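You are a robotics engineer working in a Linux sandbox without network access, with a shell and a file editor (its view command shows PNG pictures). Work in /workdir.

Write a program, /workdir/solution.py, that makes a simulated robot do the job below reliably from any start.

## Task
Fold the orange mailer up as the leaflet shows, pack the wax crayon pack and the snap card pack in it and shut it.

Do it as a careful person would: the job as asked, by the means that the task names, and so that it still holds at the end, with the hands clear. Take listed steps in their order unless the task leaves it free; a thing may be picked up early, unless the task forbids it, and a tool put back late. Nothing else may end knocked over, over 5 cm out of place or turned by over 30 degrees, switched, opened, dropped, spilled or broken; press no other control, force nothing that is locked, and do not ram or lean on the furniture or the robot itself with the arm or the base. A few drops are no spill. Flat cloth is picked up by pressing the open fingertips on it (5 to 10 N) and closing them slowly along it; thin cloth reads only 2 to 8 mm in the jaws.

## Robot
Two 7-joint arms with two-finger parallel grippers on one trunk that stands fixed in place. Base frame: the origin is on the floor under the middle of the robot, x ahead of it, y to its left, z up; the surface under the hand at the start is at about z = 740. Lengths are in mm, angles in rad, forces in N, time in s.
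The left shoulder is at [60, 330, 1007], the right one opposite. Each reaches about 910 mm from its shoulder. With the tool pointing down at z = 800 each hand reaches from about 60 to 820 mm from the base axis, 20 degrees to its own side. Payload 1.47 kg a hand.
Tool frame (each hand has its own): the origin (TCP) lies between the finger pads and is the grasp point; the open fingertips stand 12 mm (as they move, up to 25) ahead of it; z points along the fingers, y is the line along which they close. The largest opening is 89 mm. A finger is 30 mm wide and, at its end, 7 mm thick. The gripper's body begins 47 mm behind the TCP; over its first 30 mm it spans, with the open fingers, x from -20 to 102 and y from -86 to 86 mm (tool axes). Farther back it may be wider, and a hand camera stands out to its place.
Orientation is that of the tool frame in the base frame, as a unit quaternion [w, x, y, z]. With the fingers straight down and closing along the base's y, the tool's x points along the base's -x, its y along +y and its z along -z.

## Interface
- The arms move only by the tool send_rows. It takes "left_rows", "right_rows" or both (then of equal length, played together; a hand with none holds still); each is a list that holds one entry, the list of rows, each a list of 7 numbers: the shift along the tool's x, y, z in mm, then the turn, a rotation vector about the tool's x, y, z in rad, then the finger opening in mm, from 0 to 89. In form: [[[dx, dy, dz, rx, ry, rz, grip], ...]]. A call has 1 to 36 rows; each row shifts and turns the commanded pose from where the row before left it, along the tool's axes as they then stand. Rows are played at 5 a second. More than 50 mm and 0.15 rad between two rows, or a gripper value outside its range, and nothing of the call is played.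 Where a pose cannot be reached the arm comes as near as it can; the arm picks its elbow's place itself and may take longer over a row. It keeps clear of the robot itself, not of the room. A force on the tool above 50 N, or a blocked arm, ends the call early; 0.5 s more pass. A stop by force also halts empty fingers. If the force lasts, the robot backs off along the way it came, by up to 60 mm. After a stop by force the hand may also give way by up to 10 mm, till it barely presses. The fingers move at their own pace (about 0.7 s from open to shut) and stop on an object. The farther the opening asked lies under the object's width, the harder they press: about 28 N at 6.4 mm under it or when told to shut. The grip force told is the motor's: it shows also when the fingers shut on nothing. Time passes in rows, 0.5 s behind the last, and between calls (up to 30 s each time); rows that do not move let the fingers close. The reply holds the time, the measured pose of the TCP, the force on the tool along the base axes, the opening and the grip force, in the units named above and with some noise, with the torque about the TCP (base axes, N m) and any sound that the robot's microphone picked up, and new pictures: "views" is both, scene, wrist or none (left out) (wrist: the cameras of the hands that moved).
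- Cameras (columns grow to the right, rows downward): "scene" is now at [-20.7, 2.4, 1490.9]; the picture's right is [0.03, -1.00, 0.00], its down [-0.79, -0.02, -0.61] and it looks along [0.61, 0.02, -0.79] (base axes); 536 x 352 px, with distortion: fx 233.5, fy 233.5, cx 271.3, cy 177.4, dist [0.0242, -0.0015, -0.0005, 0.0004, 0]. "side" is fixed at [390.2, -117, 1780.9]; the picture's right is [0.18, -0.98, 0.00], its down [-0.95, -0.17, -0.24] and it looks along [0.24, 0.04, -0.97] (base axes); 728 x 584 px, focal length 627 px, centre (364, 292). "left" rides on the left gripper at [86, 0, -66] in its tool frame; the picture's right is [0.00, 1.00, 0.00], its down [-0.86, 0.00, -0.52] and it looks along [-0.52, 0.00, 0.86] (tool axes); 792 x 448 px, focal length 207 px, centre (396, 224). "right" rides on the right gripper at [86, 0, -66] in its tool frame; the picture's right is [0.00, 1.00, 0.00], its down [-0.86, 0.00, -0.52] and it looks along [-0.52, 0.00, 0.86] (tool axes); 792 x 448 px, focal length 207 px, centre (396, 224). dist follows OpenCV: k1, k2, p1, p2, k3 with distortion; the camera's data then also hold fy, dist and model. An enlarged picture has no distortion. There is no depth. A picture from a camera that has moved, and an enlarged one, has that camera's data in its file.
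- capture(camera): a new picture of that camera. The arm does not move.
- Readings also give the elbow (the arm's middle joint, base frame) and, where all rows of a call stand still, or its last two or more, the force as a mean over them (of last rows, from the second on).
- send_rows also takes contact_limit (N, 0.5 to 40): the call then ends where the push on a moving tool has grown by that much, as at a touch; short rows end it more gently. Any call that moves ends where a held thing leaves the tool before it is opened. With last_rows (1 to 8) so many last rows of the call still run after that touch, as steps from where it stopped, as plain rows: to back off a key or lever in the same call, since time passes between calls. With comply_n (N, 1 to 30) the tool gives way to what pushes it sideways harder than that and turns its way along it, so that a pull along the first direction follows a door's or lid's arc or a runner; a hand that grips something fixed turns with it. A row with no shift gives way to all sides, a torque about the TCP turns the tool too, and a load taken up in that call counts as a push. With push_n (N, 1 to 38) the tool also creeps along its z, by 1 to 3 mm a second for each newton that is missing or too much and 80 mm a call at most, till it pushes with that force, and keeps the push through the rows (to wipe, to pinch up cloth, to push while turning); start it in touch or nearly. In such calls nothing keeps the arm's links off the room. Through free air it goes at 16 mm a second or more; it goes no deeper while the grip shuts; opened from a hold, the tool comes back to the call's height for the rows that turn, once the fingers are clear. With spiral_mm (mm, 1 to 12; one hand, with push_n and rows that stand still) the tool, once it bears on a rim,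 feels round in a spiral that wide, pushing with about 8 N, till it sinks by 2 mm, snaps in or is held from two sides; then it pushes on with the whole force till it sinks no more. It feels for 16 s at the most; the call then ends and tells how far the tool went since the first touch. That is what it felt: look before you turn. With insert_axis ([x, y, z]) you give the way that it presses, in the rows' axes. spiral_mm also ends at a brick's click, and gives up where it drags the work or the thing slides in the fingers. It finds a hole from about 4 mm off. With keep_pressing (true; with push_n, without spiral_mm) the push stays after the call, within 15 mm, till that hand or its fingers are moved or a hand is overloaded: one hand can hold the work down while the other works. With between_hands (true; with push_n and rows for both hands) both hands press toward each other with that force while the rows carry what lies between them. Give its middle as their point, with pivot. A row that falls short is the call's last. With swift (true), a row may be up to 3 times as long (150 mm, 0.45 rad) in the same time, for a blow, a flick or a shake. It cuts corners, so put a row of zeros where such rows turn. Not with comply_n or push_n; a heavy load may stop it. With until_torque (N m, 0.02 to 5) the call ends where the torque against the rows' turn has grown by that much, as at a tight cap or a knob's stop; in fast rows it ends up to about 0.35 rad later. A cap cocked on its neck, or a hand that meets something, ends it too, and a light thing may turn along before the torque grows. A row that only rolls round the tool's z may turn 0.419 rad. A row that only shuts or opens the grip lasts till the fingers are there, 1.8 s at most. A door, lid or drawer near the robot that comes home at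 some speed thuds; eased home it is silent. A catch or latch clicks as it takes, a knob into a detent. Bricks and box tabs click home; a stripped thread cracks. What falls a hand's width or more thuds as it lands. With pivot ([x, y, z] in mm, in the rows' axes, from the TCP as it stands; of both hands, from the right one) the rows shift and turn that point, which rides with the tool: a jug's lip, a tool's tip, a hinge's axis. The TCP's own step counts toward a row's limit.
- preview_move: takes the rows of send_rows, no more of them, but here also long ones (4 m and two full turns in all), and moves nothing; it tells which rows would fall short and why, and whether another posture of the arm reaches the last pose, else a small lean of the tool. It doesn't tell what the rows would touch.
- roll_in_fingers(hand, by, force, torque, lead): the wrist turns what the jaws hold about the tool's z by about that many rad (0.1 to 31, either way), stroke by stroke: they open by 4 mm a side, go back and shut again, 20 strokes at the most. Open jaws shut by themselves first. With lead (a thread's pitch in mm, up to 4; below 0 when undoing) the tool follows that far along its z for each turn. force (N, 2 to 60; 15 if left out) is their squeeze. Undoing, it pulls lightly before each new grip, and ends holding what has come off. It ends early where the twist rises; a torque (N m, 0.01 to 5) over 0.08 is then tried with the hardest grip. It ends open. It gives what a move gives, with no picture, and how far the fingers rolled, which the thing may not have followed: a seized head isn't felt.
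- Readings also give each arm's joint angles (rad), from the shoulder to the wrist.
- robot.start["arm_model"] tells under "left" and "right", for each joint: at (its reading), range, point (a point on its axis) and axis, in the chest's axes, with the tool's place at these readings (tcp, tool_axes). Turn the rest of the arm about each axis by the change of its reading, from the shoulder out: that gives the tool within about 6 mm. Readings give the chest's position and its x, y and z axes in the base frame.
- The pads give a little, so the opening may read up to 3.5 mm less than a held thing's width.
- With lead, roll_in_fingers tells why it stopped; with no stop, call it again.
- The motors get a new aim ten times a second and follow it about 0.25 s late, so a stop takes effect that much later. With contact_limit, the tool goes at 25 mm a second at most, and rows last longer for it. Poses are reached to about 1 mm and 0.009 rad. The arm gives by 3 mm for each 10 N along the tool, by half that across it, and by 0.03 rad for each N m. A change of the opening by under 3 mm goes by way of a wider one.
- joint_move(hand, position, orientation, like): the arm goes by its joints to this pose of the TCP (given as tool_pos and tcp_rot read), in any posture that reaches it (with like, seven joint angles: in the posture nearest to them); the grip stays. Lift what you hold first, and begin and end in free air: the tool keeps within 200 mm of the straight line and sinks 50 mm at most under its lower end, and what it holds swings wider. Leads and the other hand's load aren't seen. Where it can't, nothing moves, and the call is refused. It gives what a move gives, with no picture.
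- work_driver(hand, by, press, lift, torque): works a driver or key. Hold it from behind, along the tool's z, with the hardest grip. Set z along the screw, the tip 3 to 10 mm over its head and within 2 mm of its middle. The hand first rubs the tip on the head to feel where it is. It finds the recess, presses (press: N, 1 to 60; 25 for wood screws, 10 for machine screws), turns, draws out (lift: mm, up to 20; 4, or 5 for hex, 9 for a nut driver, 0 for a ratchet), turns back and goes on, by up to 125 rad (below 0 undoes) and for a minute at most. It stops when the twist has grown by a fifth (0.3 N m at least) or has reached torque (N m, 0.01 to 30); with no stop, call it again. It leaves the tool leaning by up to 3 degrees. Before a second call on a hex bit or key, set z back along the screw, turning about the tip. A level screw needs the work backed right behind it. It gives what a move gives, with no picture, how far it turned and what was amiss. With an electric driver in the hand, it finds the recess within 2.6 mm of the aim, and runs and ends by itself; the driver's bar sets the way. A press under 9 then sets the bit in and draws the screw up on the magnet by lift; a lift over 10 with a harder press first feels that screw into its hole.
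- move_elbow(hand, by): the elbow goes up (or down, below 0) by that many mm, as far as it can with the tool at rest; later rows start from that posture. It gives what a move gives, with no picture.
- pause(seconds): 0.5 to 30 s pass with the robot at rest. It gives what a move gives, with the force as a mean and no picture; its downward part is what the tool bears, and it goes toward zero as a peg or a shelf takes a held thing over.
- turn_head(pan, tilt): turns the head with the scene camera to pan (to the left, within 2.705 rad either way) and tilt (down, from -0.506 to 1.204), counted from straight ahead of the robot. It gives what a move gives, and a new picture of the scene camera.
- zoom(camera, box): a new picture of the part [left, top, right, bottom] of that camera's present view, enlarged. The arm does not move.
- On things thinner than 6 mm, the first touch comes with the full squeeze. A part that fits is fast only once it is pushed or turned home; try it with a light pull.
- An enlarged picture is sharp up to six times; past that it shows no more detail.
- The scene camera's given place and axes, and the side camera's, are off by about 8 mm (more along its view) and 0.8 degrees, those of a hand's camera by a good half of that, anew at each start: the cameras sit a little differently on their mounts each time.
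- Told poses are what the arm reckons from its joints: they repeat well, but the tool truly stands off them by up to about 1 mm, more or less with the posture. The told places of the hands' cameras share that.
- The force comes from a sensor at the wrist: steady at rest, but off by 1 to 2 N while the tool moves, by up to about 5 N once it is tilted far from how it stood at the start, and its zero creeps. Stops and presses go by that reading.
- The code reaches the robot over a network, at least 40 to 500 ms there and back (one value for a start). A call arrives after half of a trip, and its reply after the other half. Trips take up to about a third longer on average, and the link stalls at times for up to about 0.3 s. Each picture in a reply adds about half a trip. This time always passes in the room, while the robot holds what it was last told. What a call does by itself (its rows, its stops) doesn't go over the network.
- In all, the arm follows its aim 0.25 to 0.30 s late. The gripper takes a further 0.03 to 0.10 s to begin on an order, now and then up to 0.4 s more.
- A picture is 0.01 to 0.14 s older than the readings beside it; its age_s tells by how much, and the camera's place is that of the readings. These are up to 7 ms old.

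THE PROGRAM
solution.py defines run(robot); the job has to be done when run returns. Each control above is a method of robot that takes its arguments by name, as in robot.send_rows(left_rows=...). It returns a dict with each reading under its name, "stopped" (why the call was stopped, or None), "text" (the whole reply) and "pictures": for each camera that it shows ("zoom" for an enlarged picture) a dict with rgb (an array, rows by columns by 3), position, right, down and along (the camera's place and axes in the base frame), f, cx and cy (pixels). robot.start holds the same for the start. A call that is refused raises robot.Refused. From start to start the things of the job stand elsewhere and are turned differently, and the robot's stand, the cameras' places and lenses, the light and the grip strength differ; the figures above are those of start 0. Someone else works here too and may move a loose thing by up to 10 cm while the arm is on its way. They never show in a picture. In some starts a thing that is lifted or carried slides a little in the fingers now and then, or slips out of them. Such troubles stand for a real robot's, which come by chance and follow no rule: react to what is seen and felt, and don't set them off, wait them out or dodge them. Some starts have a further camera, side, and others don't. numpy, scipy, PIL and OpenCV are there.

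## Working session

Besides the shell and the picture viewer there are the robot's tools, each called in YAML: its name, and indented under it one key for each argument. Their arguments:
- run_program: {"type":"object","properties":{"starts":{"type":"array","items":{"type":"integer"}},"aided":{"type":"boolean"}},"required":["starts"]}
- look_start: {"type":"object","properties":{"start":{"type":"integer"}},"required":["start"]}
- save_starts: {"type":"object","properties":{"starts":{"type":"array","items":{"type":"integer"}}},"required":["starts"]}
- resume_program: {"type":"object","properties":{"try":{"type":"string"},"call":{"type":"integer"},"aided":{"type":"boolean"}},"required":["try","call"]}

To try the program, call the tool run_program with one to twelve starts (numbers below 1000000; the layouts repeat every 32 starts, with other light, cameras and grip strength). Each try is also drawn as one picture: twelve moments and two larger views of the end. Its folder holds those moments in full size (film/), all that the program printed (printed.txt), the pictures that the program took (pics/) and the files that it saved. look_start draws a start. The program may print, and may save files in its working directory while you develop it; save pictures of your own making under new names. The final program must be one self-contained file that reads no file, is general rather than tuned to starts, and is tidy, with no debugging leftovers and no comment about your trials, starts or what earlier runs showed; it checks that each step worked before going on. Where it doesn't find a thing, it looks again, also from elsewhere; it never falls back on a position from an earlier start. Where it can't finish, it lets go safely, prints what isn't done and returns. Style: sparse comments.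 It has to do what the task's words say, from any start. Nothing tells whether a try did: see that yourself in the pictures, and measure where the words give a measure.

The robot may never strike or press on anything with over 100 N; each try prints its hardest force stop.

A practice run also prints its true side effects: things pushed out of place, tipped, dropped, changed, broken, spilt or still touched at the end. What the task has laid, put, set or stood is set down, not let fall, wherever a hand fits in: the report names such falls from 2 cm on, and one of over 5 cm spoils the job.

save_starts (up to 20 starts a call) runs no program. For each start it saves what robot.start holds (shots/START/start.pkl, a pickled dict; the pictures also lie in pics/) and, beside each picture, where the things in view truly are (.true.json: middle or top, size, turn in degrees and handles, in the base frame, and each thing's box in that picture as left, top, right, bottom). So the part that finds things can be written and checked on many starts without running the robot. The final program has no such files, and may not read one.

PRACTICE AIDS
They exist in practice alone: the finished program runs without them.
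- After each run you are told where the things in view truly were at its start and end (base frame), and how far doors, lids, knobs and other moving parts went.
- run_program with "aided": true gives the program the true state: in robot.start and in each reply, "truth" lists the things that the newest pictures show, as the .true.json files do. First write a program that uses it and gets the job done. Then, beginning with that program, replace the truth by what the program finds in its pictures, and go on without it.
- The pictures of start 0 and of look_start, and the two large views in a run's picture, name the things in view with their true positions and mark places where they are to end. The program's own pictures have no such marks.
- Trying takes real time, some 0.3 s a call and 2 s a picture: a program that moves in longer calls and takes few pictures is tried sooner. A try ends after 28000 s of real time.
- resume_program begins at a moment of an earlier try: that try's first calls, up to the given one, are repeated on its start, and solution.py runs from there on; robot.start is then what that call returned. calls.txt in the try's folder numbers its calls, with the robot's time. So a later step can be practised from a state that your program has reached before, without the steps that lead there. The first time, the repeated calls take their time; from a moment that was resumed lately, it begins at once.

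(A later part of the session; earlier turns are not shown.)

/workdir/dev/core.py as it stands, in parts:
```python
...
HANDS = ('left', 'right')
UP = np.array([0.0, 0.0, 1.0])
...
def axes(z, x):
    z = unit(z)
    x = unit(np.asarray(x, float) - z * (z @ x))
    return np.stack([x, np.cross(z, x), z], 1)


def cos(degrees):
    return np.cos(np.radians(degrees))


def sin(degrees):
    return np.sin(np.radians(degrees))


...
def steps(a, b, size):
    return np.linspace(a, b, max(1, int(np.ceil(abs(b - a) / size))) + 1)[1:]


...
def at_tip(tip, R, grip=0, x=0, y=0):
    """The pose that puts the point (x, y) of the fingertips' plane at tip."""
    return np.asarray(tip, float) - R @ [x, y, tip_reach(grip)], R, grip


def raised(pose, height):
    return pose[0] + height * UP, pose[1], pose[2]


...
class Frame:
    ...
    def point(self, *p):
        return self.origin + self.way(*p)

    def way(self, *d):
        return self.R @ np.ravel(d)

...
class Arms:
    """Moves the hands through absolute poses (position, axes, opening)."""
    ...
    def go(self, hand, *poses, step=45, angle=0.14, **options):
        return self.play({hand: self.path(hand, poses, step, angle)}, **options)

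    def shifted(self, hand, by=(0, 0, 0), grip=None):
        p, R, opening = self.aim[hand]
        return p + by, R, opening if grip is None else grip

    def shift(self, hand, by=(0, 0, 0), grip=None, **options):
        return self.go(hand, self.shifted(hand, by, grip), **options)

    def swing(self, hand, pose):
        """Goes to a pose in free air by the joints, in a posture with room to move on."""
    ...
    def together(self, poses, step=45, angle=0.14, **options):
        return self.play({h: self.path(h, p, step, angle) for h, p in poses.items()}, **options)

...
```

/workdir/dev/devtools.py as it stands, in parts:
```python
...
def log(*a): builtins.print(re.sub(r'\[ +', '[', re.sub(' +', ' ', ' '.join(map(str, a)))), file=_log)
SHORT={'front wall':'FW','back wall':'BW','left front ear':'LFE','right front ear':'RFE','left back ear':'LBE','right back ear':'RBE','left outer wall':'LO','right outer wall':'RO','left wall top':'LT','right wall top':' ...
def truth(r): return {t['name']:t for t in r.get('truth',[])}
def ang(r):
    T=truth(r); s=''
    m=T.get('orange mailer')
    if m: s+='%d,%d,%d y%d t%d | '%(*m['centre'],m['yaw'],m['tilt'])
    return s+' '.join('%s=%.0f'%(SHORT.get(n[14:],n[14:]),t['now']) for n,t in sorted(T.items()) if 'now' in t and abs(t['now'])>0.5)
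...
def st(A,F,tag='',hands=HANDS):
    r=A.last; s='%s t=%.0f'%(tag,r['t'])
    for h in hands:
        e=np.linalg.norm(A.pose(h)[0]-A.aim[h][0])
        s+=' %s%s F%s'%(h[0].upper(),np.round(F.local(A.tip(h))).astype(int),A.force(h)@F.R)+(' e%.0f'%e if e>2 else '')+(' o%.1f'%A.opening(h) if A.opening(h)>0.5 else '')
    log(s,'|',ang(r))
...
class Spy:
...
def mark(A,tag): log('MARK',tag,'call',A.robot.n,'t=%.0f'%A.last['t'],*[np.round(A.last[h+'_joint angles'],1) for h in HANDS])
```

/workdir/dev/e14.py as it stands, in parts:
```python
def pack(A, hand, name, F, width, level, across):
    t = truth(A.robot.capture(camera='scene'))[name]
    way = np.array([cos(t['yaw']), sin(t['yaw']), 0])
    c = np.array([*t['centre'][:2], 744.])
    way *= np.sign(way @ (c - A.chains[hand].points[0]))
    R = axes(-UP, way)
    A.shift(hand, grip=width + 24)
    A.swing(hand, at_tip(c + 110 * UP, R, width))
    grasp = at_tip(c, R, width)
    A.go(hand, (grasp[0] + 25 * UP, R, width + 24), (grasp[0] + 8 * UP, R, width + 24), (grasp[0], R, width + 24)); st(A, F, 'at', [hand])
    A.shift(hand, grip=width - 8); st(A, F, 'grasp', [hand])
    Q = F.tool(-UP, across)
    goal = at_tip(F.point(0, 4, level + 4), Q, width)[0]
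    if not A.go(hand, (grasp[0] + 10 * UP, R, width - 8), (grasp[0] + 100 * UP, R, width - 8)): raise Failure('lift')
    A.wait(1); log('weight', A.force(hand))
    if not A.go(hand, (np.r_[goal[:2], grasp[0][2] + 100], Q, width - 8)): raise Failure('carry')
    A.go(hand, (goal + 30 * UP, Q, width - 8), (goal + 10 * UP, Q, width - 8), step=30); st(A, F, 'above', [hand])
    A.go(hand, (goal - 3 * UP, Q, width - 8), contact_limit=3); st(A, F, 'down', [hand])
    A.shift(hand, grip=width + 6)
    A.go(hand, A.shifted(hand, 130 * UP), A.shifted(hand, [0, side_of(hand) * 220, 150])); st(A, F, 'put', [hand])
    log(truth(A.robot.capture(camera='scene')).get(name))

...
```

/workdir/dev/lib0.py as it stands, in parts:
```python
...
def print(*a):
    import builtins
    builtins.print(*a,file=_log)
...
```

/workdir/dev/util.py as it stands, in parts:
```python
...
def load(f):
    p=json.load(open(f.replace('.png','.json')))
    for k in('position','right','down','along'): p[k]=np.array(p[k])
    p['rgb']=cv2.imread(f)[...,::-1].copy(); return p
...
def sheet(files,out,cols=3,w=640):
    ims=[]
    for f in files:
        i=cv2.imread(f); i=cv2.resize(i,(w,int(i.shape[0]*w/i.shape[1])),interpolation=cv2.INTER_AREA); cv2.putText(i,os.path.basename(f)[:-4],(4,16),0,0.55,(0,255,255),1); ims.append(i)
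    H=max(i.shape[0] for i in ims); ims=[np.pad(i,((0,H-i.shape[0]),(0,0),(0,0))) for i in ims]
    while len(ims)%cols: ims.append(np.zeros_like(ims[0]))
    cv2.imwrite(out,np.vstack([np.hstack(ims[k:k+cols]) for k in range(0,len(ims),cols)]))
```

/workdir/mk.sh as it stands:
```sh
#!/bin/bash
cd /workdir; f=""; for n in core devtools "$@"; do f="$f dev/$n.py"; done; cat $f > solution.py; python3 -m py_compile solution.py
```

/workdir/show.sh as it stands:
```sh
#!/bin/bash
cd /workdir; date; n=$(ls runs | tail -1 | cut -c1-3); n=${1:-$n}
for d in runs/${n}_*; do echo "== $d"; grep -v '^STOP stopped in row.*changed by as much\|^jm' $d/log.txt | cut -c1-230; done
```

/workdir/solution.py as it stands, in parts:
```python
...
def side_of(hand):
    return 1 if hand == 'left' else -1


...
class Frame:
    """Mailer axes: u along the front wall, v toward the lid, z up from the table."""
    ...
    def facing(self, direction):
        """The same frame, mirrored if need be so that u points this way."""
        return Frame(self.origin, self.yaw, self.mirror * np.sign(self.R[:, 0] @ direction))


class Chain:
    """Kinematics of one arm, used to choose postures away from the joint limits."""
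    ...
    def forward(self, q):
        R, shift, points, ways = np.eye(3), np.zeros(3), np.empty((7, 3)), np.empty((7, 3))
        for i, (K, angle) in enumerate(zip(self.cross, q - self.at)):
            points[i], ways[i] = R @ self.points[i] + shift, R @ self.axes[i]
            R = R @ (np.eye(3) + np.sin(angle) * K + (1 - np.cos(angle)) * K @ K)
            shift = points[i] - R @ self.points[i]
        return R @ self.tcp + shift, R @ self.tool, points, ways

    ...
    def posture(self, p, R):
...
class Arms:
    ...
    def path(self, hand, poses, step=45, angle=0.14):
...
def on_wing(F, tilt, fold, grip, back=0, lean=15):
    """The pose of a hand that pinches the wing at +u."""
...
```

```bash
cd /workdir && cat > tmp/kin.py <<'EOF'
import sys,pickle; sys.path.insert(0,'/workdir')
import os; os.chdir('/workdir/tmp')
from solution import *
S=pickle.load(open('/workdir/shots/0/start.pkl','rb'))
h='right'; C=Chain(S,h)
for lean in (15,30,45,60):
  for x0 in (400,440,480,520,560,600,640):
    F=Frame([x0,0,740],-90).facing([0,side_of(h),0])
    out=[]
    for t,w,b in ((-45,0,50),(-45,0,0),(-25,0,50),(0,0,50),(0,94,0),(35,94,0),(35,94,60)):
        p=on_wing(F,t,w,0,b,lean); q=C.posture(*p[:2]); e=np.linalg.norm(C.forward(q)[0]-p[0])
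        out.append('X' if e>2 else '(%.1f %.1f %.1f %.1f)'%(q[3],q[4],q[5],q[6]))
    print(lean,x0,*out)
EOF
python3 tmp/kin.py
```

```text
15 400 (0.9 0.2 2.0 -1.1) (1.2 0.3 1.8 -1.2) (1.6 0.3 1.5 -1.3) (2.3 0.3 0.9 -1.4) (2.5 -0.3 0.6 0.9) (2.7 -1.6 0.6 2.4) (2.8 -1.3 0.7 2.2)
15 440 X (0.8 0.2 1.9 -1.1) (1.4 0.3 1.5 -1.3) (2.1 0.3 0.9 -1.4) (2.3 -0.3 0.6 0.9) (2.6 -1.7 0.6 2.4) (2.8 -1.4 0.6 2.2)
15 480 X X (1.1 0.2 1.6 -1.3) (2.0 0.3 1.0 -1.4) (2.2 -0.3 0.6 0.8) (2.5 -1.8 0.5 2.4) (2.7 -1.5 0.6 2.2)
15 520 X X (0.1 0.2 2.1 -1.2) (1.8 0.3 1.0 -1.4) (2.1 -0.2 0.7 0.8) (2.4 -1.8 0.5 2.4) (2.6 -1.6 0.5 2.2)
15 560 X X X (1.6 0.2 1.1 -1.4) (2.0 -0.2 0.7 0.7) (2.3 -1.9 0.4 2.3) (2.5 -1.7 0.5 2.2)
15 600 X X X (1.4 0.2 1.1 -1.4) (1.8 -0.1 0.7 0.6) (2.2 -1.9 0.4 2.3) (2.4 -1.7 0.4 2.2)
15 640 X X X (1.2 0.1 1.2 -1.3) (1.6 -0.1 0.8 0.6) (2.1 -1.8 0.4 2.2) (2.2 -1.7 0.4 2.1)
30 400 (1.2 0.5 1.8 -1.3) (1.4 0.5 1.6 -1.3) (1.8 0.6 1.4 -1.5) (2.4 0.6 0.9 -1.7) (2.6 -0.8 0.5 1.4) (2.8 -1.8 1.0 2.7) (2.8 -1.5 1.0 2.6)
30 440 (0.9 0.4 1.9 -1.2) (1.2 0.5 1.7 -1.2) (1.6 0.5 1.5 -1.5) (2.2 0.7 0.9 -1.8) (2.5 -0.8 0.5 1.4) (2.7 -1.9 0.9 2.7) (2.8 -1.7 1.0 2.6)
30 480 X (0.0 0.4 2.2 -1.0) (1.4 0.5 1.5 -1.4) (2.1 0.6 1.0 -1.8) (2.4 -0.8 0.4 1.3) (2.6 -2.0 0.9 2.7) (2.7 -1.8 0.9 2.6)
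30 520 X X (1.1 0.4 1.6 -1.3) (1.9 0.6 1.0 -1.8) (2.3 -0.7 0.4 1.2) (2.5 -2.1 0.9 2.7) (2.6 -1.9 0.9 2.6)
30 560 X X (0.4 0.3 1.9 -1.2) (1.7 0.5 1.0 -1.7) (2.2 -0.7 0.4 1.1) (2.4 -2.1 0.8 2.7) (2.6 -2.0 0.8 2.6)
30 600 X X X (1.5 0.4 1.1 -1.6) (2.0 -0.5 0.4 1.0) (2.3 -2.2 0.8 2.7) (2.4 -2.1 0.8 2.6)
30 640 X X X (1.3 0.3 1.1 -1.6) (1.9 -0.4 0.4 0.9) (2.2 -2.2 0.7 2.6) (2.3 -2.1 0.7 2.6)
45 400 (1.5 0.8 1.7 -1.5) (1.6 0.8 1.6 -1.5) (1.9 0.8 1.4 -1.7) (2.4 0.9 1.0 -2.1) (2.6 -1.4 0.5 2.0) (2.5 1.4 -1.5 0.2) (2.6 1.6 -1.4 0.2)
45 440 (1.3 0.7 1.7 -1.4) (1.4 0.8 1.6 -1.4) (1.7 0.8 1.4 -1.7) (2.3 0.9 1.1 -2.1) (2.5 -1.4 0.5 2.0) (2.5 1.3 -1.4 0.2) (2.6 1.5 -1.3 0.2)
45 480 (0.9 0.6 1.8 -1.2) (1.2 0.7 1.7 -1.3) (1.5 0.8 1.5 -1.6) (2.1 0.9 1.1 -2.1) (2.4 -1.5 0.5 2.0) (2.4 1.2 -1.4 0.2) (2.5 1.3 -1.5 0.2)
45 520 X (0.7 0.6 1.8 -1.2) (1.3 0.7 1.5 -1.6) (1.9 0.9 1.1 -2.0) (2.3 -1.5 0.4 2.0) (2.4 1.1 -1.3 0.2) (2.5 1.2 -1.4 0.2)
45 560 X X (1.0 0.6 1.6 -1.4) (1.8 0.9 1.1 -2.0) (2.2 -1.5 0.4 1.9) (2.3 1.0 -1.3 0.1) (2.4 1.1 -1.4 0.1)
45 600 X X X (1.6 0.7 1.1 -1.9) (2.1 -1.4 0.3 1.8) (2.2 0.9 -1.3 0.0) (2.3 1.0 -1.4 0.0)
45 640 X X X (1.4 0.6 1.1 -1.8) (2.1 -0.0 0.0 0.7) (2.1 0.9 -1.2 -0.0) (2.2 1.0 -1.3 0.1)
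60 400 (1.7 0.9 1.6 -1.6) (1.8 1.0 1.5 -1.6) (2.0 1.0 1.4 -1.9) (2.4 1.2 1.2 -2.4) (2.7 -1.7 0.8 2.5) (2.4 1.5 -1.6 0.4) (2.4 1.6 -1.6 0.4)
60 440 (1.5 1.0 1.7 -1.6) (1.6 0.9 1.5 -1.5) (1.9 1.0 1.5 -1.9) (2.2 1.2 1.2 -2.4) (2.6 -1.8 0.8 2.5) (2.6 2.1 2.1 1.5) (2.4 1.5 -1.6 0.4)
60 480 (1.3 1.0 1.7 -1.5) (1.4 1.0 1.6 -1.5) (1.7 1.0 1.5 -1.8) (2.1 1.1 1.3 -2.3) (2.5 -1.9 0.7 2.5) (2.6 2.2 2.0 1.5) (2.3 1.4 -1.5 0.4)
60 520 (1.0 0.9 1.8 -1.3) (1.2 0.9 1.6 -1.4) (1.5 1.0 1.6 -1.8) (1.9 1.1 1.3 -2.3) (2.4 -1.9 0.7 2.4) (2.5 2.3 1.8 1.5) (2.6 2.2 2.0 1.5)
60 560 X (0.8 0.8 1.7 -1.2) (1.2 1.0 1.6 -1.7) (1.8 1.1 1.3 -2.2) (2.3 -2.0 0.6 2.4) (2.4 2.4 1.8 1.6) (2.5 2.3 1.9 1.5)
60 600 X X (0.9 0.8 1.6 -1.5) (1.6 1.0 1.3 -2.1) (2.1 -2.0 0.6 2.4) (2.0 0.9 -1.5 0.1) (2.5 2.3 1.8 1.6)
60 640 X X X (1.4 0.8 1.2 -2.0) (2.0 -2.0 0.5 2.4) (1.9 0.9 -1.5 0.0) (2.0 1.0 -1.6 0.1)
```

```bash
cd /workdir && cat > dev/lid.py <<'EOF'

def lid_axes(F, tilt):
    """The ways along the lid from its hinge and out of its inner face, when it has come tilt degrees past upright."""
    return F.way(0, -sin(tilt), cos(tilt)), F.way(0, -cos(tilt), -sin(tilt))


def on_wing(F, tilt, fold, grip, back=0, lean=15):
    """The pose of a hand that pinches the wing at +u."""
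    along, inward = lid_axes(F, tilt)
    outward = F.way(cos(fold), 0, 0) + inward * sin(fold)
    R = axes(-along * cos(lean) - outward * sin(lean), along * sin(lean) - outward * cos(lean))
    tip = F.point(82, 57, 63.3) + np.interp(lean, (15, 70), (66, 62)) * along + np.interp(lean, (15, 70), (29, 22)) * outward
    return at_tip(tip - back * R[:, 2], R, 0)[0], R, grip


def tuck_wings(A, F, tilt):
    sides = {h: F.facing([0, side_of(h), 0]) for h in HANDS}
    for h in HANDS:
        A.shift(h, grip=44)
        A.swing(h, on_wing(sides[h], tilt, 0, 44, 80, 70))
    A.together({h: [on_wing(sides[h], tilt, 0, 44, 0, 70)] for h in HANDS}, step=30); st(A, F, 'astride')
    A.together({h: [A.shifted(h, grip=0)] for h in HANDS}); st(A, F, 'pinch')
    A.together({h: [on_wing(sides[h], t, 0, 0, 0, 70) for t in steps(tilt, 0, 6)] for h in HANDS}); st(A, F, 'erect')
    for h in HANDS:
        A.shift(h, grip=16)
        A.go(h, *[on_wing(sides[h], 0, 0, 16, 0, lean) for lean in steps(70, 15, 8)]); st(A, F, 'lean')
        A.shift(h, grip=0); st(A, F, 'pinch')
    mark(A, 'upright')
    for a, b in ((0, 45), (45, 94)):
        A.together({h: [on_wing(sides[h], 0, w, 0) for w in steps(a, b, 6)] for h in HANDS}); st(A, F, 'w%d' % b)
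    for a, b in ((0, 15), (15, 28), (28, 42)):
        A.together({h: [on_wing(sides[h], t, np.interp(t, (20, 40), (94, 92)), 0) for t in steps(a, b, 4)] for h in HANDS}); st(A, F, 't%d' % b)
    A.together({h: [A.shifted(h, grip=14)] for h in HANDS}); st(A, F, 'open')
    A.together({h: [on_wing(sides[h], 42, 92, 14, 60)] for h in HANDS}, step=20); st(A, F, 'out')
    A.together({h: [A.shifted(h, [0, 150 * side_of(h), 40])] for h in HANDS}); st(A, F, 'away')
EOF
./mk.sh cage walls sides lid e14
```

```text
(no output)
```

resume_program:
  try: "030_start0"
  call: 137
  aided: true

```text
start 0: the program crashed; ended at 340 s after 7 calls; force stops 0; side effects: none; picture: runs/031_start0/film.png
truly, at the start (base frame, mm): orange mailer middle [547.0, 40.0, 741.0], turned -108.0 degrees; wax crayon pack middle [614.0, 295.0, 749.0], turned 163.0 degrees; orange mailer inside top [551.0, 39.0, 743.0], turned -108.0 degrees; snap card pack middle [696.0, -403.0, 749.0], turned 177.0 degrees; orange mailer right inner wall middle [486.0, -144.0, 741.0], turned to 0.0 degrees (shut 90.0, open 0.0); orange mailer right wall top middle [497.0, -112.0, 741.0], turned to 0.0 degrees (shut 90.0, open 0.0); orange mailer right outer wall middle [508.0, -79.0, 741.0], turned to -0.0 degrees (shut 90.0, open 0.0); orange mailer right front ear middle [429.0, -42.0, 741.0], turned to -0.0 degrees (shut 90.0, open 0.0); orange mailer right back ear middle [593.0, -96.0, 741.0], turned to 0.0 degrees (shut 90.0, open 0.0); orange mailer left front ear middle [501.0, 176.0, 741.0], turned to -0.0 degrees (shut 90.0, open 0.0); orange mailer front wall middle [464.0, 68.0, 741.0], turned to 0.0 degrees (shut 90.0, open 0.0); orange mailer left outer wall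 middle [586.0, 159.0, 741.0], turned to -0.0 degrees (shut 90.0, open 0.0); orange mailer left wall top middle [597.0, 192.0, 741.0], turned to 0.0 degrees (shut 90.0, open 0.0); orange mailer right lid wing middle [680.0, -115.0, 741.0], turned to 0.0 degrees (shut 90.0, open 0.0); orange mailer left inner wall middle [608.0, 224.0, 741.0], turned to 0.0 degrees (shut 90.0, open 0.0); orange mailer back wall middle [631.0, 12.0, 741.0], turned to -0.0 degrees (shut 90.0, open 0.0)
truly, at the end (base frame, mm): orange mailer middle [481.0, -2.0, 741.0], turned -90.0 degrees; wax crayon pack middle [614.0, 295.0, 749.0], turned 163.0 degrees; orange mailer inside top [485.0, -2.0, 743.0], turned -90.0 degrees; snap card pack middle [697.0, -398.0, 749.0], turned 178.0 degrees; taped stock carton middle [985.0, -480.0, 785.0], turned -92.0 degrees; orange mailer left wall top middle [481.0, 89.0, 804.0], turned to 92.8 degrees (shut 90.0, open 0.0); orange mailer right lid wing middle [580.0, -108.0, 842.0], turned to 1.0 degrees (shut 90.0, open 0.0); orange mailer left outer wall middle [481.0, 92.0, 773.0], turned to 89.6 degrees (shut 90.0, open 0.0); orange mailer left inner wall middle [481.0, 85.0, 773.0], turned to 86.5 degrees (shut 90.0, open 0.0); orange mailer left lid wing middle [581.0, 103.0, 842.0], turned to 0.0 degrees (shut 90.0, open 0.0); orange mailer left back ear middle [514.0, 88.0, 773.0], turned to 89.5 degrees (shut 90.0, open 0.0); orange mailer right back ear middle [513.0, -92.0, 773.0], turned to 89.5 degrees (shut 90.0, open 0.0); orange mailer right outer wall middle [480.0, -95.0, 773.0], turned to 89.5 degrees (shut 90.0, open 0.0); orange mailer right wall top middle [480.0, -92.0, 805.0], turned to 89.7 degrees (shut 90.0, open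 0.0); orange mailer right inner wall middle [480.0, -88.0, 774.0], turned to 89.6 degrees (shut 90.0, open 0.0); orange mailer front wall middle [424.0, -1.0, 773.0], turned to 89.9 degrees (shut 90.0, open 0.0)
truly, parts that move: orange mailer right inner wall turns from 90 (shut) to 0 (open) degrees: 0 at the start, 0 to 109.5 on the way, 89.6 at the end; orange mailer right wall top turns from 90 (shut) to 0 (open) degrees: 0 at the start, 0 to 99.1 on the way, 89.7 at the end; orange mailer right outer wall turns from 90 (shut) to 0 (open) degrees: -0 at the start, -0 to 90.4 on the way, 89.5 at the end; orange mailer right front ear turns from 90 (shut) to 0 (open) degrees: -0 at the start, -0 to 90.7 on the way, 89.5 at the end; orange mailer right back ear turns from 90 (shut) to 0 (open) degrees: 0 at the start, 0 to 90.1 on the way, 89.5 at the end; orange mailer left front ear turns from 90 (shut) to 0 (open) degrees: -0 at the start, -0 to 89.5 on the way, 89.5 at the end; orange mailer front wall turns from 90 (shut) to 0 (open) degrees: 0 at the start, 0 to 89.9 on the way, 89.9 at the end; orange mailer left outer wall turns from 90 (shut) to 0 (open) degrees: -0 at the start, -0 to 89.6 on the way, 89.6 at the end
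Traceback (most recent call last):
  File "solution.py", line 576, in run
    pack(A, 'right', 'snap card pack', F, 56, 2.5, [0, 1, 0])
    ~~~~^^^^^^^^^^^^^^^^^^^^^^^^^^^^^^^^^^^^^^^^^^^^^^^^^^^^^
  File "solution.py", line 561, in pack
    if not A.go(hand, (grasp[0] + 10 * UP, R, width - 8), (grasp[0] + 100 * UP, R, width - 8)): raise Failure('lift')
                                                                                                ^^^^^^^^^^^^^^^^^^^^^
<run_path>.Failure: lift
```

```bash
cd /workdir && ./show.sh 031; grep -o 'snap card[^;]*' runs/031_start0/printed.txt | head; ls runs/031_start0/film runs/031_start0/pics
```

```text
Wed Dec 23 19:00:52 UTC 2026
== runs/031_start0
at t=336 R[398 218 18] F[-2.8 -2. 8.8] e8 o82.3 | 481,-2,741 y-90 t0 | LBE=90 LFE=90 LI=86 LO=90 LT=93 RBE=90 RI=90 RW=1 RO=90 RT=90
grasp t=338 R[400 218 9] F[-0.7 2. 6.5] e6 o49.7 | 481,-2,741 y-90 t0 | LBE=90 LFE=90 LI=86 LO=90 LT=93 RBE=90 RI=90 RW=1 RO=90 RT=90
STOP 7 stopped in row 3 (right hand): the held thing left the tool; the commanded pose is now the measured one
snap card pack', F, 56, 2.5, [0, 1, 0])
runs/031_start0/film:
00_269s.png
01_269s.png
02_286s.png
03_286s.png
04_301s.png
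05_301s.png
06_321s.png
07_321s.png
08_329s.png
09_329s.png
10_340s.png
11_340s.png

runs/031_start0/pics:
182_scene.json
182_scene.png
```

View /workdir/runs/031_start0/film.png

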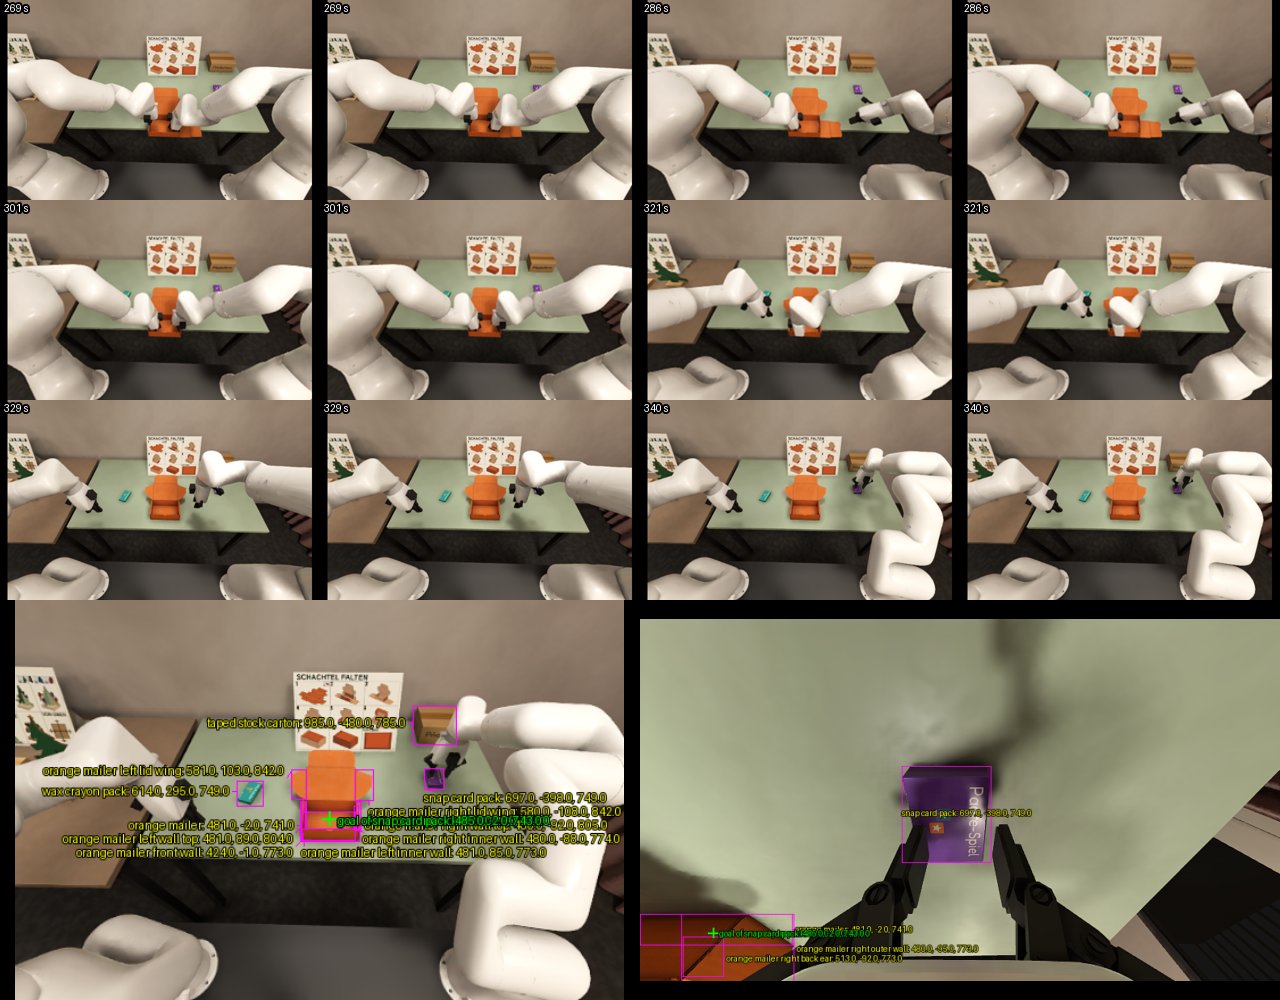

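```bash
cd /workdir && cat > dev/e15.py <<'EOF'

def run(robot):
    A = Arms(Spy(robot)); hand='right'
    log(A.last['text'][:900]); log(A.aim[hand])
    t = truth(A.robot.capture(camera='right'))['snap card pack']; log(t)
    F = Frame([0,0,740],0)
    A.aim[hand] = (*A.aim[hand][:2], 80)
    for i in range(5):
        A.shift(hand, -22*UP if i<4 else -14*UP); st(A,F,'d',[hand])
        if i>=2: log(truth(A.robot.capture(camera='right')).get('snap card pack'))
    log(A.last['text'][:900])
EOF
./mk.sh e15; tail -8 runs/031_start0/calls.txt
```

```text
137 326.8 s send_rows
138 328.5 s send_rows
139 328.8 s capture
140 330.5 s send_rows
141 334.0 s joint_move
142 335.7 s send_rows
143 338.0 s send_rows
144 339.4 s send_rows
```

resume_program:
  try: "031_start0"
  call: 141
  aided: true

```text
start 0: the program ran to its end; ended at 344 s after 9 calls; force stops 0; side effects: gm cards is still touched; picture: runs/032_start0/film.png
truly, at the start (base frame, mm): orange mailer middle [547.0, 40.0, 741.0], turned -108.0 degrees; wax crayon pack middle [614.0, 295.0, 749.0], turned 163.0 degrees; orange mailer inside top [551.0, 39.0, 743.0], turned -108.0 degrees; snap card pack middle [696.0, -403.0, 749.0], turned 177.0 degrees; orange mailer right inner wall middle [486.0, -144.0, 741.0], turned to 0.0 degrees (shut 90.0, open 0.0); orange mailer right wall top middle [497.0, -112.0, 741.0], turned to 0.0 degrees (shut 90.0, open 0.0); orange mailer right outer wall middle [508.0, -79.0, 741.0], turned to -0.0 degrees (shut 90.0, open 0.0); orange mailer right front ear middle [429.0, -42.0, 741.0], turned to -0.0 degrees (shut 90.0, open 0.0); orange mailer right back ear middle [593.0, -96.0, 741.0], turned to 0.0 degrees (shut 90.0, open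 0.0); orange mailer left front ear middle [501.0, 176.0, 741.0], turned to -0.0 degrees (shut 90.0, open 0.0); orange mailer front wall middle [464.0, 68.0, 741.0], turned to 0.0 degrees (shut 90.0, open 0.0); orange mailer left outer wall middle [586.0, 159.0, 741.0], turned to -0.0 degrees (shut 90.0, open 0.0); orange mailer left wall top middle [597.0, 192.0, 741.0], turned to 0.0 degrees (shut 90.0, open 0.0); orange mailer right lid wing middle [680.0, -115.0, 741.0], turned to 0.0 degrees (shut 90.0, open 0.0); orange mailer left inner wall middle [608.0, 224.0, 741.0], turned to 0.0 degrees (shut 90.0, open 0.0); orange mailer back wall middle [631.0, 12.0, 741.0], turned to -0.0 degrees (shut 90.0, open 0.0)
truly, at the end (base frame, mm): orange mailer middle [481.0, -2.0, 741.0], turned -90.0 degrees; wax crayon pack middle [614.0, 295.0, 749.0], turned 163.0 degrees; orange mailer inside top [485.0, -2.0, 743.0], turned -90.0 degrees; snap card pack middle [695.0, -347.0, 749.0], turned 180.0 degrees; taped stock carton middle [985.0, -480.0, 785.0], turned -92.0 degrees; orange mailer left wall top middle [481.0, 89.0, 804.0], turned to 92.8 degrees (shut 90.0, open 0.0); orange mailer right lid wing middle [580.0, -108.0, 842.0], turned to 1.0 degrees (shut 90.0, open 0.0); orange mailer left outer wall middle [481.0, 92.0, 773.0], turned to 89.6 degrees (shut 90.0, open 0.0); orange mailer left inner wall middle [481.0, 85.0, 773.0], turned to 86.5 degrees (shut 90.0, open 0.0); orange mailer left lid wing middle [581.0, 103.0, 842.0], turned to 0.0 degrees (shut 90.0, open 0.0); orange mailer right back ear middle [513.0, -92.0, 773.0], turned to 89.5 degrees (shut 90.0, open 0.0); orange mailer right outer wall middle [480.0, -95.0, 773.0], turned to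 89.5 degrees (shut 90.0, open 0.0); orange mailer right wall top middle [480.0, -92.0, 805.0], turned to 89.7 degrees (shut 90.0, open 0.0); orange mailer right inner wall middle [480.0, -88.0, 774.0], turned to 89.6 degrees (shut 90.0, open 0.0); orange mailer front wall middle [424.0, -1.0, 773.0], turned to 89.9 degrees (shut 90.0, open 0.0); orange mailer lid middle [580.0, -2.0, 841.0], turned to -45.2 degrees (shut 90.0, open 0.0)
truly, parts that move: orange mailer right inner wall turns from 90 (shut) to 0 (open) degrees: 0 at the start, 0 to 89.6 on the way, 89.6 at the end; orange mailer right wall top turns from 90 (shut) to 0 (open) degrees: 0 at the start, 0 to 89.7 on the way, 89.7 at the end; orange mailer right outer wall turns from 90 (shut) to 0 (open) degrees: -0 at the start, -0 to 89.5 on the way, 89.5 at the end; orange mailer right front ear turns from 90 (shut) to 0 (open) degrees: -0 at the start, -0 to 89.5 on the way, 89.5 at the end; orange mailer right back ear turns from 90 (shut) to 0 (open) degrees: 0 at the start, 0 to 89.5 on the way, 89.5 at the end; orange mailer left front ear turns from 90 (shut) to 0 (open) degrees: -0 at the start, -0 to 89.5 on the way, 89.5 at the end; orange mailer front wall turns from 90 (shut) to 0 (open) degrees: 0 at the start, 0 to 89.9 on the way, 89.9 at the end; orange mailer left outer wall turns from 90 (shut) to 0 (open) degrees: -0 at the start, -0 to 89.6 on the way, 89.6 at the end
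```

```bash
cd /workdir && cat runs/032_start0/log.txt | cut -c1-900; python3 -c "
import sys,glob; sys.path.insert(0,'dev'); from util import *
sheet(sorted(glob.glob('runs/032_start0/pics/*right.png')),'tmp/s.png',2,640)"
```

```text
t: 334.0
left_tool_pos: [362.5, 343.3, 949.5]
left_tcp_rot: [0.092, 0.702, 0.701, -0.091]
left_contact_force: [0.2, 0.1, 0.0]
left_ft_torque: [0.0, 0.02, -0.02]
left_opening: 0.0
left_grasp_force: 22.6
left_joint angles: [0.269, -0.592, -0.438, 2.597, 0.021, 1.117, 1.459]
left_elbow: [-53.9, 384.2, 1276.9]
right_tool_pos: [696.5, -403.7, 875.8]
right_tcp_rot: [0.0, 1.0, -0.029, -0.001]
right_contact_force: [0.0, -0.1, -0.4]
right_ft_torque: [0.01, -0.02, 0.01]
right_opening: 80.4
right_grasp_force: 0.1
right_joint angles: [-0.108, 0.672, -0.009, 1.353, 0.007, 1.119, -0.061]
right_elbow: [281.8, -355.2, 1204.1]
chest position: [0.0, -0.0, 1007.0]
chest axes: [[1.0, 0.0, 0.0], [0.0, 1.0, 0.0], [0.0, 0.0, 1.0]]
head pan, tilt: [0.028, 0.911]
(array([696.5, -403.7, 875.8]), array([[1. , -0.1, -0. ],
 [-0.1, -1. , 0. ],
 [-0. , 0. , -1. ]]), 80.4)
{'name': 'snap card pack', 'centre': [696.0, -403.0, 749.0], 'size': [82.0, 56.0, 19.0], 'yaw': 177.0, 'tilt': 0, 'foot_top_z': [740.0, 759.0]}
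d t=336 R[696 -402 99] F[-0.3 -0.1 -0.6] o80.4 | 481,-2,741 y-90 t0 | FW=90 LI=86 LO=90 LT=93 RBE=90 RI=90 RW=1 RO=90 RT=90
d t=338 R[696 -403 77] F[-0.3 -0.2 -0.6] o80.4 | 481,-2,741 y-90 t0 | FW=90 LI=86 LO=90 LT=93 RBE=90 RI=90 RW=1 RO=90 RT=90
d t=340 R[696 -403 55] F[0.1 0. -0.4] o80.4 | 481,-2,741 y-90 t0 | FW=90 LI=86 LO=90 LT=93 RBE=90 RI=90 RW=1 RO=90 RT=90
{'name': 'snap card pack', 'centre': [695.0, -347.0, 749.0], 'size': [82.0, 56.0, 19.0], 'yaw': 180.0, 'tilt': 0, 'foot_top_z': [740.0, 759.0]}
d t=341 R[695 -403 33] F[-0.3 0.1 -0.5] o80.4 | 481,-2,741 y-90 t0 | FW=90 LI=86 LO=90 LT=93 RBE=90 RI=90 RW=1 RO=90 RT=90
{'name': 'snap card pack', 'centre': [695.0, -347.0, 749.0], 'size': [82.0, 56.0, 19.0], 'yaw': 180.0, 'tilt': 0, 'foot_top_z': [740.0, 759.0]}
d t=343 R[696 -403 19] F[-0.1 -0.3 0.9] o80.9 | 481,-2,741 y-90 t0 | FW=90 LI=86 LO=90 LT=93 lid=-45 RBE=90 RI=90 RW=1 RO=90 RT=90
{'name': 'snap card pack', 'centre': [695.0, -347.0, 749.0], 'size': [82.0, 56.0, 19.0], 'yaw': 180.0, 'tilt': 0, 'foot_top_z': [740.0, 759.0]}
t: 343.1
left_tool_pos: [362.5, 343.3, 949.5]
left_tcp_rot: [0.092, 0.702, 0.701, -0.091]
left_contact_force: [0.5, -0.3, -0.1]
left_ft_torque: [0.04, 0.06, -0.03]
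left_opening: 0.0
left_grasp_force: 22.5
left_joint angles: [0.269, -0.592, -0.438, 2.597, 0.021, 1.117, 1.459]
left_elbow: [-53.9, 384.2, 1276.9]
right_tool_pos: [696.3, -403.1, 774.7]
right_tcp_rot: [-0.001, 1.0, -0.024, -0.001]
right_contact_force: [-0.1, -0.3, 0.9]
right_ft_torque: [0.03, -0.09, -0.01]
right_opening: 80.9
right_grasp_force: 0.4
right_joint angles: [-0.11, 0.806, -0.007, 1.431, 0.009, 0.908, -0.07]
right_elbow: [306.0, -357.8, 1172.1]
right joints allow a turn about the tool's z of: [3.491, -3.316]
chest position: [0.0, -0.0, 1007.0]
chest axes: [[1.0, 0.0, 0.0], [0.0, 1.0, 0.0], [0.0, 0.0, 1.0]]
head pan, tilt: [0.028, 0.911]
```

View /workdir/tmp/s.png

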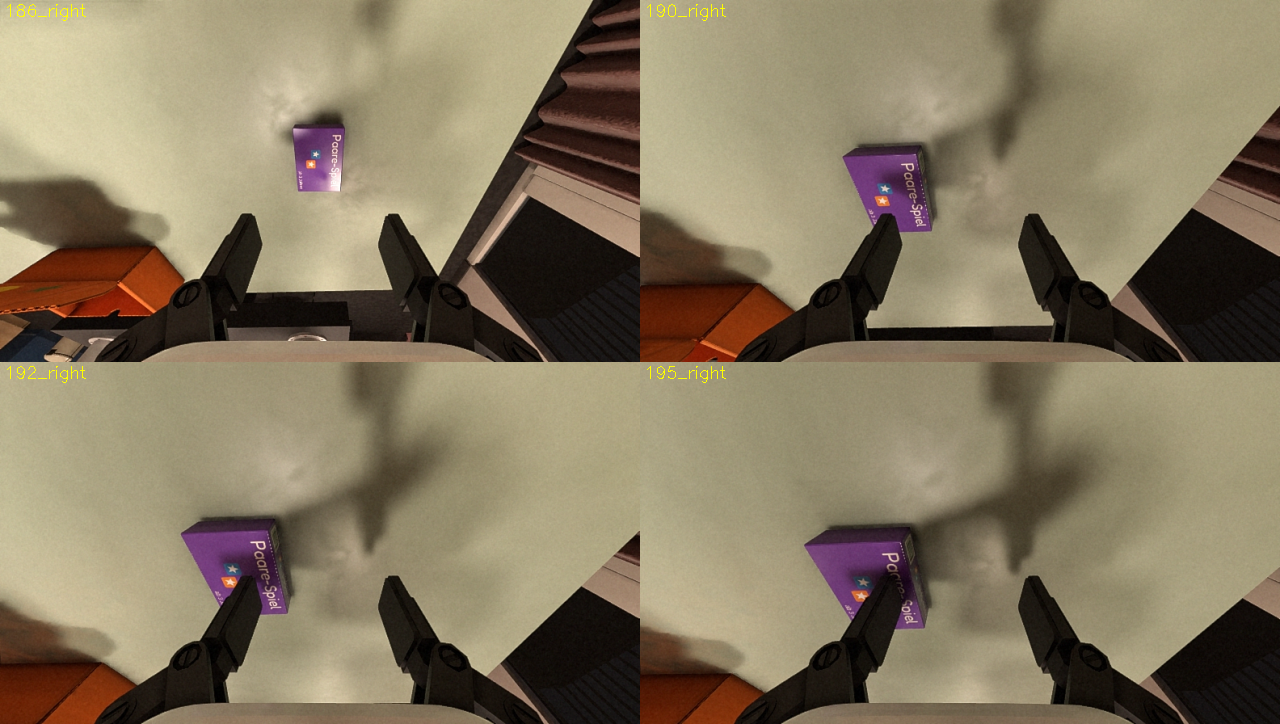

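```bash
cd /workdir && python3 - <<'EOF'
s=open('dev/e14.py').read()
a=s.index("    t = truth(A.robot.capture(camera='scene'))[name]"); b=s.index("    A.shift(hand, grip=width - 8)")
s=s[:a]+'''    def see(cam):
        t = truth(A.robot.capture(camera=cam))[name]
        way = np.array([cos(t['yaw']), sin(t['yaw']), 0])
        c = np.array([*t['centre'][:2], 744.])
        way *= np.sign(way @ (c - A.chains[hand].points[0]))
        return at_tip(c, axes(-UP, way), width)
    grasp = see('scene')
    A.shift(hand, grip=width + 24)
    A.swing(hand, raised(grasp, 110))
    for i in range(3):
        R = grasp[1]
        A.go(hand, (grasp[0] + 28 * UP, R, width + 24))
        seen, grasp = grasp, see(hand)
        if np.linalg.norm(seen[0] - grasp[0]) < 3: break
    A.go(hand, (grasp[0] + 8 * UP, R, width + 24), (grasp[0], R, width + 24)); st(A, F, 'at', [hand])
'''+s[b:]
open('dev/e14.py','w').write(s)
EOF
./mk.sh cage walls sides lid e14
```

```text
(no output)
```

resume_program:
  try: "030_start0"
  call: 137
  aided: true

```text
start 0: the program crashed; ended at 387 s after 39 calls; force stops 0; side effects: gift mailer on the floor; picture: runs/033_start0/film.png
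truly, at the start (base frame, mm): orange mailer middle [547.0, 40.0, 741.0], turned -108.0 degrees; wax crayon pack middle [614.0, 295.0, 749.0], turned 163.0 degrees; orange mailer inside top [551.0, 39.0, 743.0], turned -108.0 degrees; snap card pack middle [696.0, -403.0, 749.0], turned 177.0 degrees; orange mailer right inner wall middle [486.0, -144.0, 741.0], turned to 0.0 degrees (shut 90.0, open 0.0); orange mailer right wall top middle [497.0, -112.0, 741.0], turned to 0.0 degrees (shut 90.0, open 0.0); orange mailer right outer wall middle [508.0, -79.0, 741.0], turned to -0.0 degrees (shut 90.0, open 0.0); orange mailer right front ear middle [429.0, -42.0, 741.0], turned to -0.0 degrees (shut 90.0, open 0.0); orange mailer right back ear middle [593.0, -96.0, 741.0], turned to 0.0 degrees (shut 90.0, open 0.0); orange mailer left front ear middle [501.0, 176.0, 741.0], turned to -0.0 degrees (shut 90.0, open 0.0); orange mailer front wall middle [464.0, 68.0, 741.0], turned to 0.0 degrees (shut 90.0, open 0.0); orange mailer left outer wall middle [586.0, 159.0, 741.0], turned to -0.0 degrees (shut 90.0, open 0.0); orange mailer left wall top middle [597.0, 192.0, 741.0], turned to 0.0 degrees (shut 90.0, open 0.0); orange mailer right lid wing middle [680.0, -115.0, 741.0], turned to 0.0 degrees (shut 90.0, open 0.0); orange mailer left inner wall middle [608.0, 224.0, 741.0], turned to 0.0 degrees (shut 90.0, open 0.0); orange mailer back wall middle [631.0, 12.0, 741.0], turned to -0.0 degrees (shut 90.0, open 0.0)
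truly, at the end (base frame, mm): orange mailer middle [303.0, 237.0, 51.0], turned -46.0 degrees; wax crayon pack middle [485.0, -2.0, 768.0], turned 90.0 degrees; snap card pack middle [487.0, -4.0, 749.0], turned -180.0 degrees
truly, parts that move: orange mailer right inner wall turns from 90 (shut) to 0 (open) degrees: 0 at the start, 0 to 89.6 on the way, 89.6 at the end; orange mailer right wall top turns from 90 (shut) to 0 (open) degrees: 0 at the start, 0 to 89.7 on the way, 89.7 at the end; orange mailer right outer wall turns from 90 (shut) to 0 (open) degrees: -0 at the start, -0 to 89.5 on the way, 89.5 at the end; orange mailer right front ear turns from 90 (shut) to 0 (open) degrees: -0 at the start, -0 to 89.5 on the way, 89.5 at the end; orange mailer right back ear turns from 90 (shut) to 0 (open) degrees: 0 at the start, 0 to 89.5 on the way, 89.5 at the end; orange mailer left front ear turns from 90 (shut) to 0 (open) degrees: -0 at the start, -0 to 89.5 on the way, 89.5 at the end; orange mailer front wall turns from 90 (shut) to 0 (open) degrees: 0 at the start, 0 to 89.9 on the way, 89.9 at the end; orange mailer left outer wall turns from 90 (shut) to 0 (open) degrees: -0 at the start, -0 to 89.6 on the way, 89.6 at the end
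Traceback (most recent call last):
  File "solution.py", line 587, in run
    tuck_wings(A, F, -45)
    ~~~~~~~~~~^^^^^^^^^^^
  File "solution.py", line 531, in tuck_wings
    A.swing(h, on_wing(sides[h], tilt, 0, 44, 80, 70))
    ~~~~~~~^^^^^^^^^^^^^^^^^^^^^^^^^^^^^^^^^^^^^^^^^^^
  File "solution.py", line 219, in swing
    self.note(self.robot.joint_move(hand=hand, position=[*map(float, p)], orientation=[w, x, y, z],
              ~~~~~~~~~~~~~~~~~~~~~^^^^^^^^^^^^^^^^^^^^^^^^^^^^^^^^^^^^^^^^^^^^^^^^^^^^^^^^^^^^^^^^
  File "solution.py", line 264, in call
    self.n+=1; r=getattr(self.r,name)(**k)
                 ~~~~~~~~~~~~~~~~~~~~^^^^^
Refused: it found no way there; nothing moved
```

```bash
cd /workdir && ./show.sh 033 | cut -c1-200; tail -42 runs/033_start0/calls.txt | tr '\n' ';'
```

```text
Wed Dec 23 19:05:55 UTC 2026
== runs/033_start0
at t=339 R[345 215 10] F[-0.3 -0.2 -0.2] o80.4 | 481,-2,741 y-90 t0 | LI=86 LO=90 LT=93 lid=-45 RBE=90 RI=90 RW=1 RO=90 RT=90
grasp t=341 R[345 214 4] F[-0.1 -0.2 -0.2] o55.9 | 481,-2,741 y-90 t0 | LI=86 LO=90 LT=93 lid=-45 RBE=90 RI=90 RW=1 RO=90 RT=90
weight [-0.4 0. -1. ]
above t=349 R[0 4 16] F[-0. -0.3 -0.9] o55.9 | 400,160,741 y-81 t0 | BW=88 FW=90 LI=86 LO=90 LT=93 lid=-47 RBE=90 RI=90 RW=-2 RO=90 RT=90
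down t=351 R[0 4 4] F[-0.2 -0.3 -0.2] o55.9 | 401,160,746 y-80 t4 | BW=88 FW=90 LI=86 LO=90 LT=93 lid=-47 RBE=90 RI=90 RW=-2 RO=90 RT=90
put t=355 R[220 4 155] F[-0. -0.2 -0.4] o61.9 | 403,159,741 y-78 t0 | BW=88 FW=90 LI=86 LO=90 LT=93 lid=-47 RI=90 RW=-2 RO=90 RT=90
{'name': 'snap card pack', 'centre': [487.0, -4.0, 749.0], 'size': [82.0, 56.0, 19.0], 'yaw': -180.0, 'tilt': 0, 'foot_top_z': [740.0, 759.0]}
at t=364 L[-297 133 9] F[0.1 0.5 -0.2] o76.3 | 403,159,741 y-78 t0 | BW=88 FW=90 LI=86 LO=90 LT=93 lid=-47 RBE=90 RW=-2 RO=90 RT=90
grasp t=366 L[-297 133 4] F[0. 0.5 0. ] o52.1 | 403,159,741 y-78 t0 | BW=88 FW=90 LI=86 LO=90 LT=93 lid=-47 RBE=90 RW=-2 RO=90 RT=90
weight [0.2 -0.1 -1.2]
SOUND 28 heard: thud
above t=374 L[0 3 35] F[0. 0. -0.7] o52.1 | 303,237,51 y-46 t63 | 
down t=375 L[0 4 23] F[0.5 -0. 0.5] o52.1 | 303,237,51 y-46 t63 | 
put t=379 L[-220 3 173] F[0.6 -0.1 -0.2] o58.1 | 303,237,51 y-46 t63 | 
{'name': 'wax crayon pack', 'centre': [485.0, -2.0, 768.0], 'size': [95.0, 52.0, 18.0], 'yaw': 90.0, 'tilt': 0, 'foot_top_z': [759.0, 777.0]}
MARK packed call 33 t=379 [0.1 -0.1 0.2 2.2 0. 1. -1.3] [0.2 -0. 0. 2.2 0. 0.9 0.2]
134 320.6 s send_rows;135 322.5 s send_rows;136 324.7 s send_rows;137 326.8 s send_rows;138 328.5 s send_rows;139 328.8 s capture;140 330.5 s send_rows;141 333.8 s joint_move;142 335.1 s send_rows;143 335.5 s capture;144 337.0 s send_rows;145 337.4 s capture;146 339.0 s send_rows;147 341.0 s send_rows;148 342.7 s send_rows;149 344.6 s pause;150 347.4 s send_rows;151 349.1 s send_rows;152 350.9 s send_rows;153 352.2 s send_rows;154 354.7 s send_rows;155 355.1 s capture;156 355.7 s capture;157 357.6 s send_rows;158 360.6 s joint_move;159 361.9 s send_rows;160 362.2 s capture;161 363.7 s send_rows;162 365.7 s send_rows;163 367.2 s send_rows;164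 369.1 s pause;165 372.0 s send_rows;166 373.6 s send_rows;167 375.4 s send_rows;168 376.7 s send_rows;169 379.2 s send_rows;170 379.6 s capture;171 380.1 s capture;172 380.6 s zoom;173 382.1 s send_rows;174 384.8 s joint_move;175 386.1 s send_rows;
```

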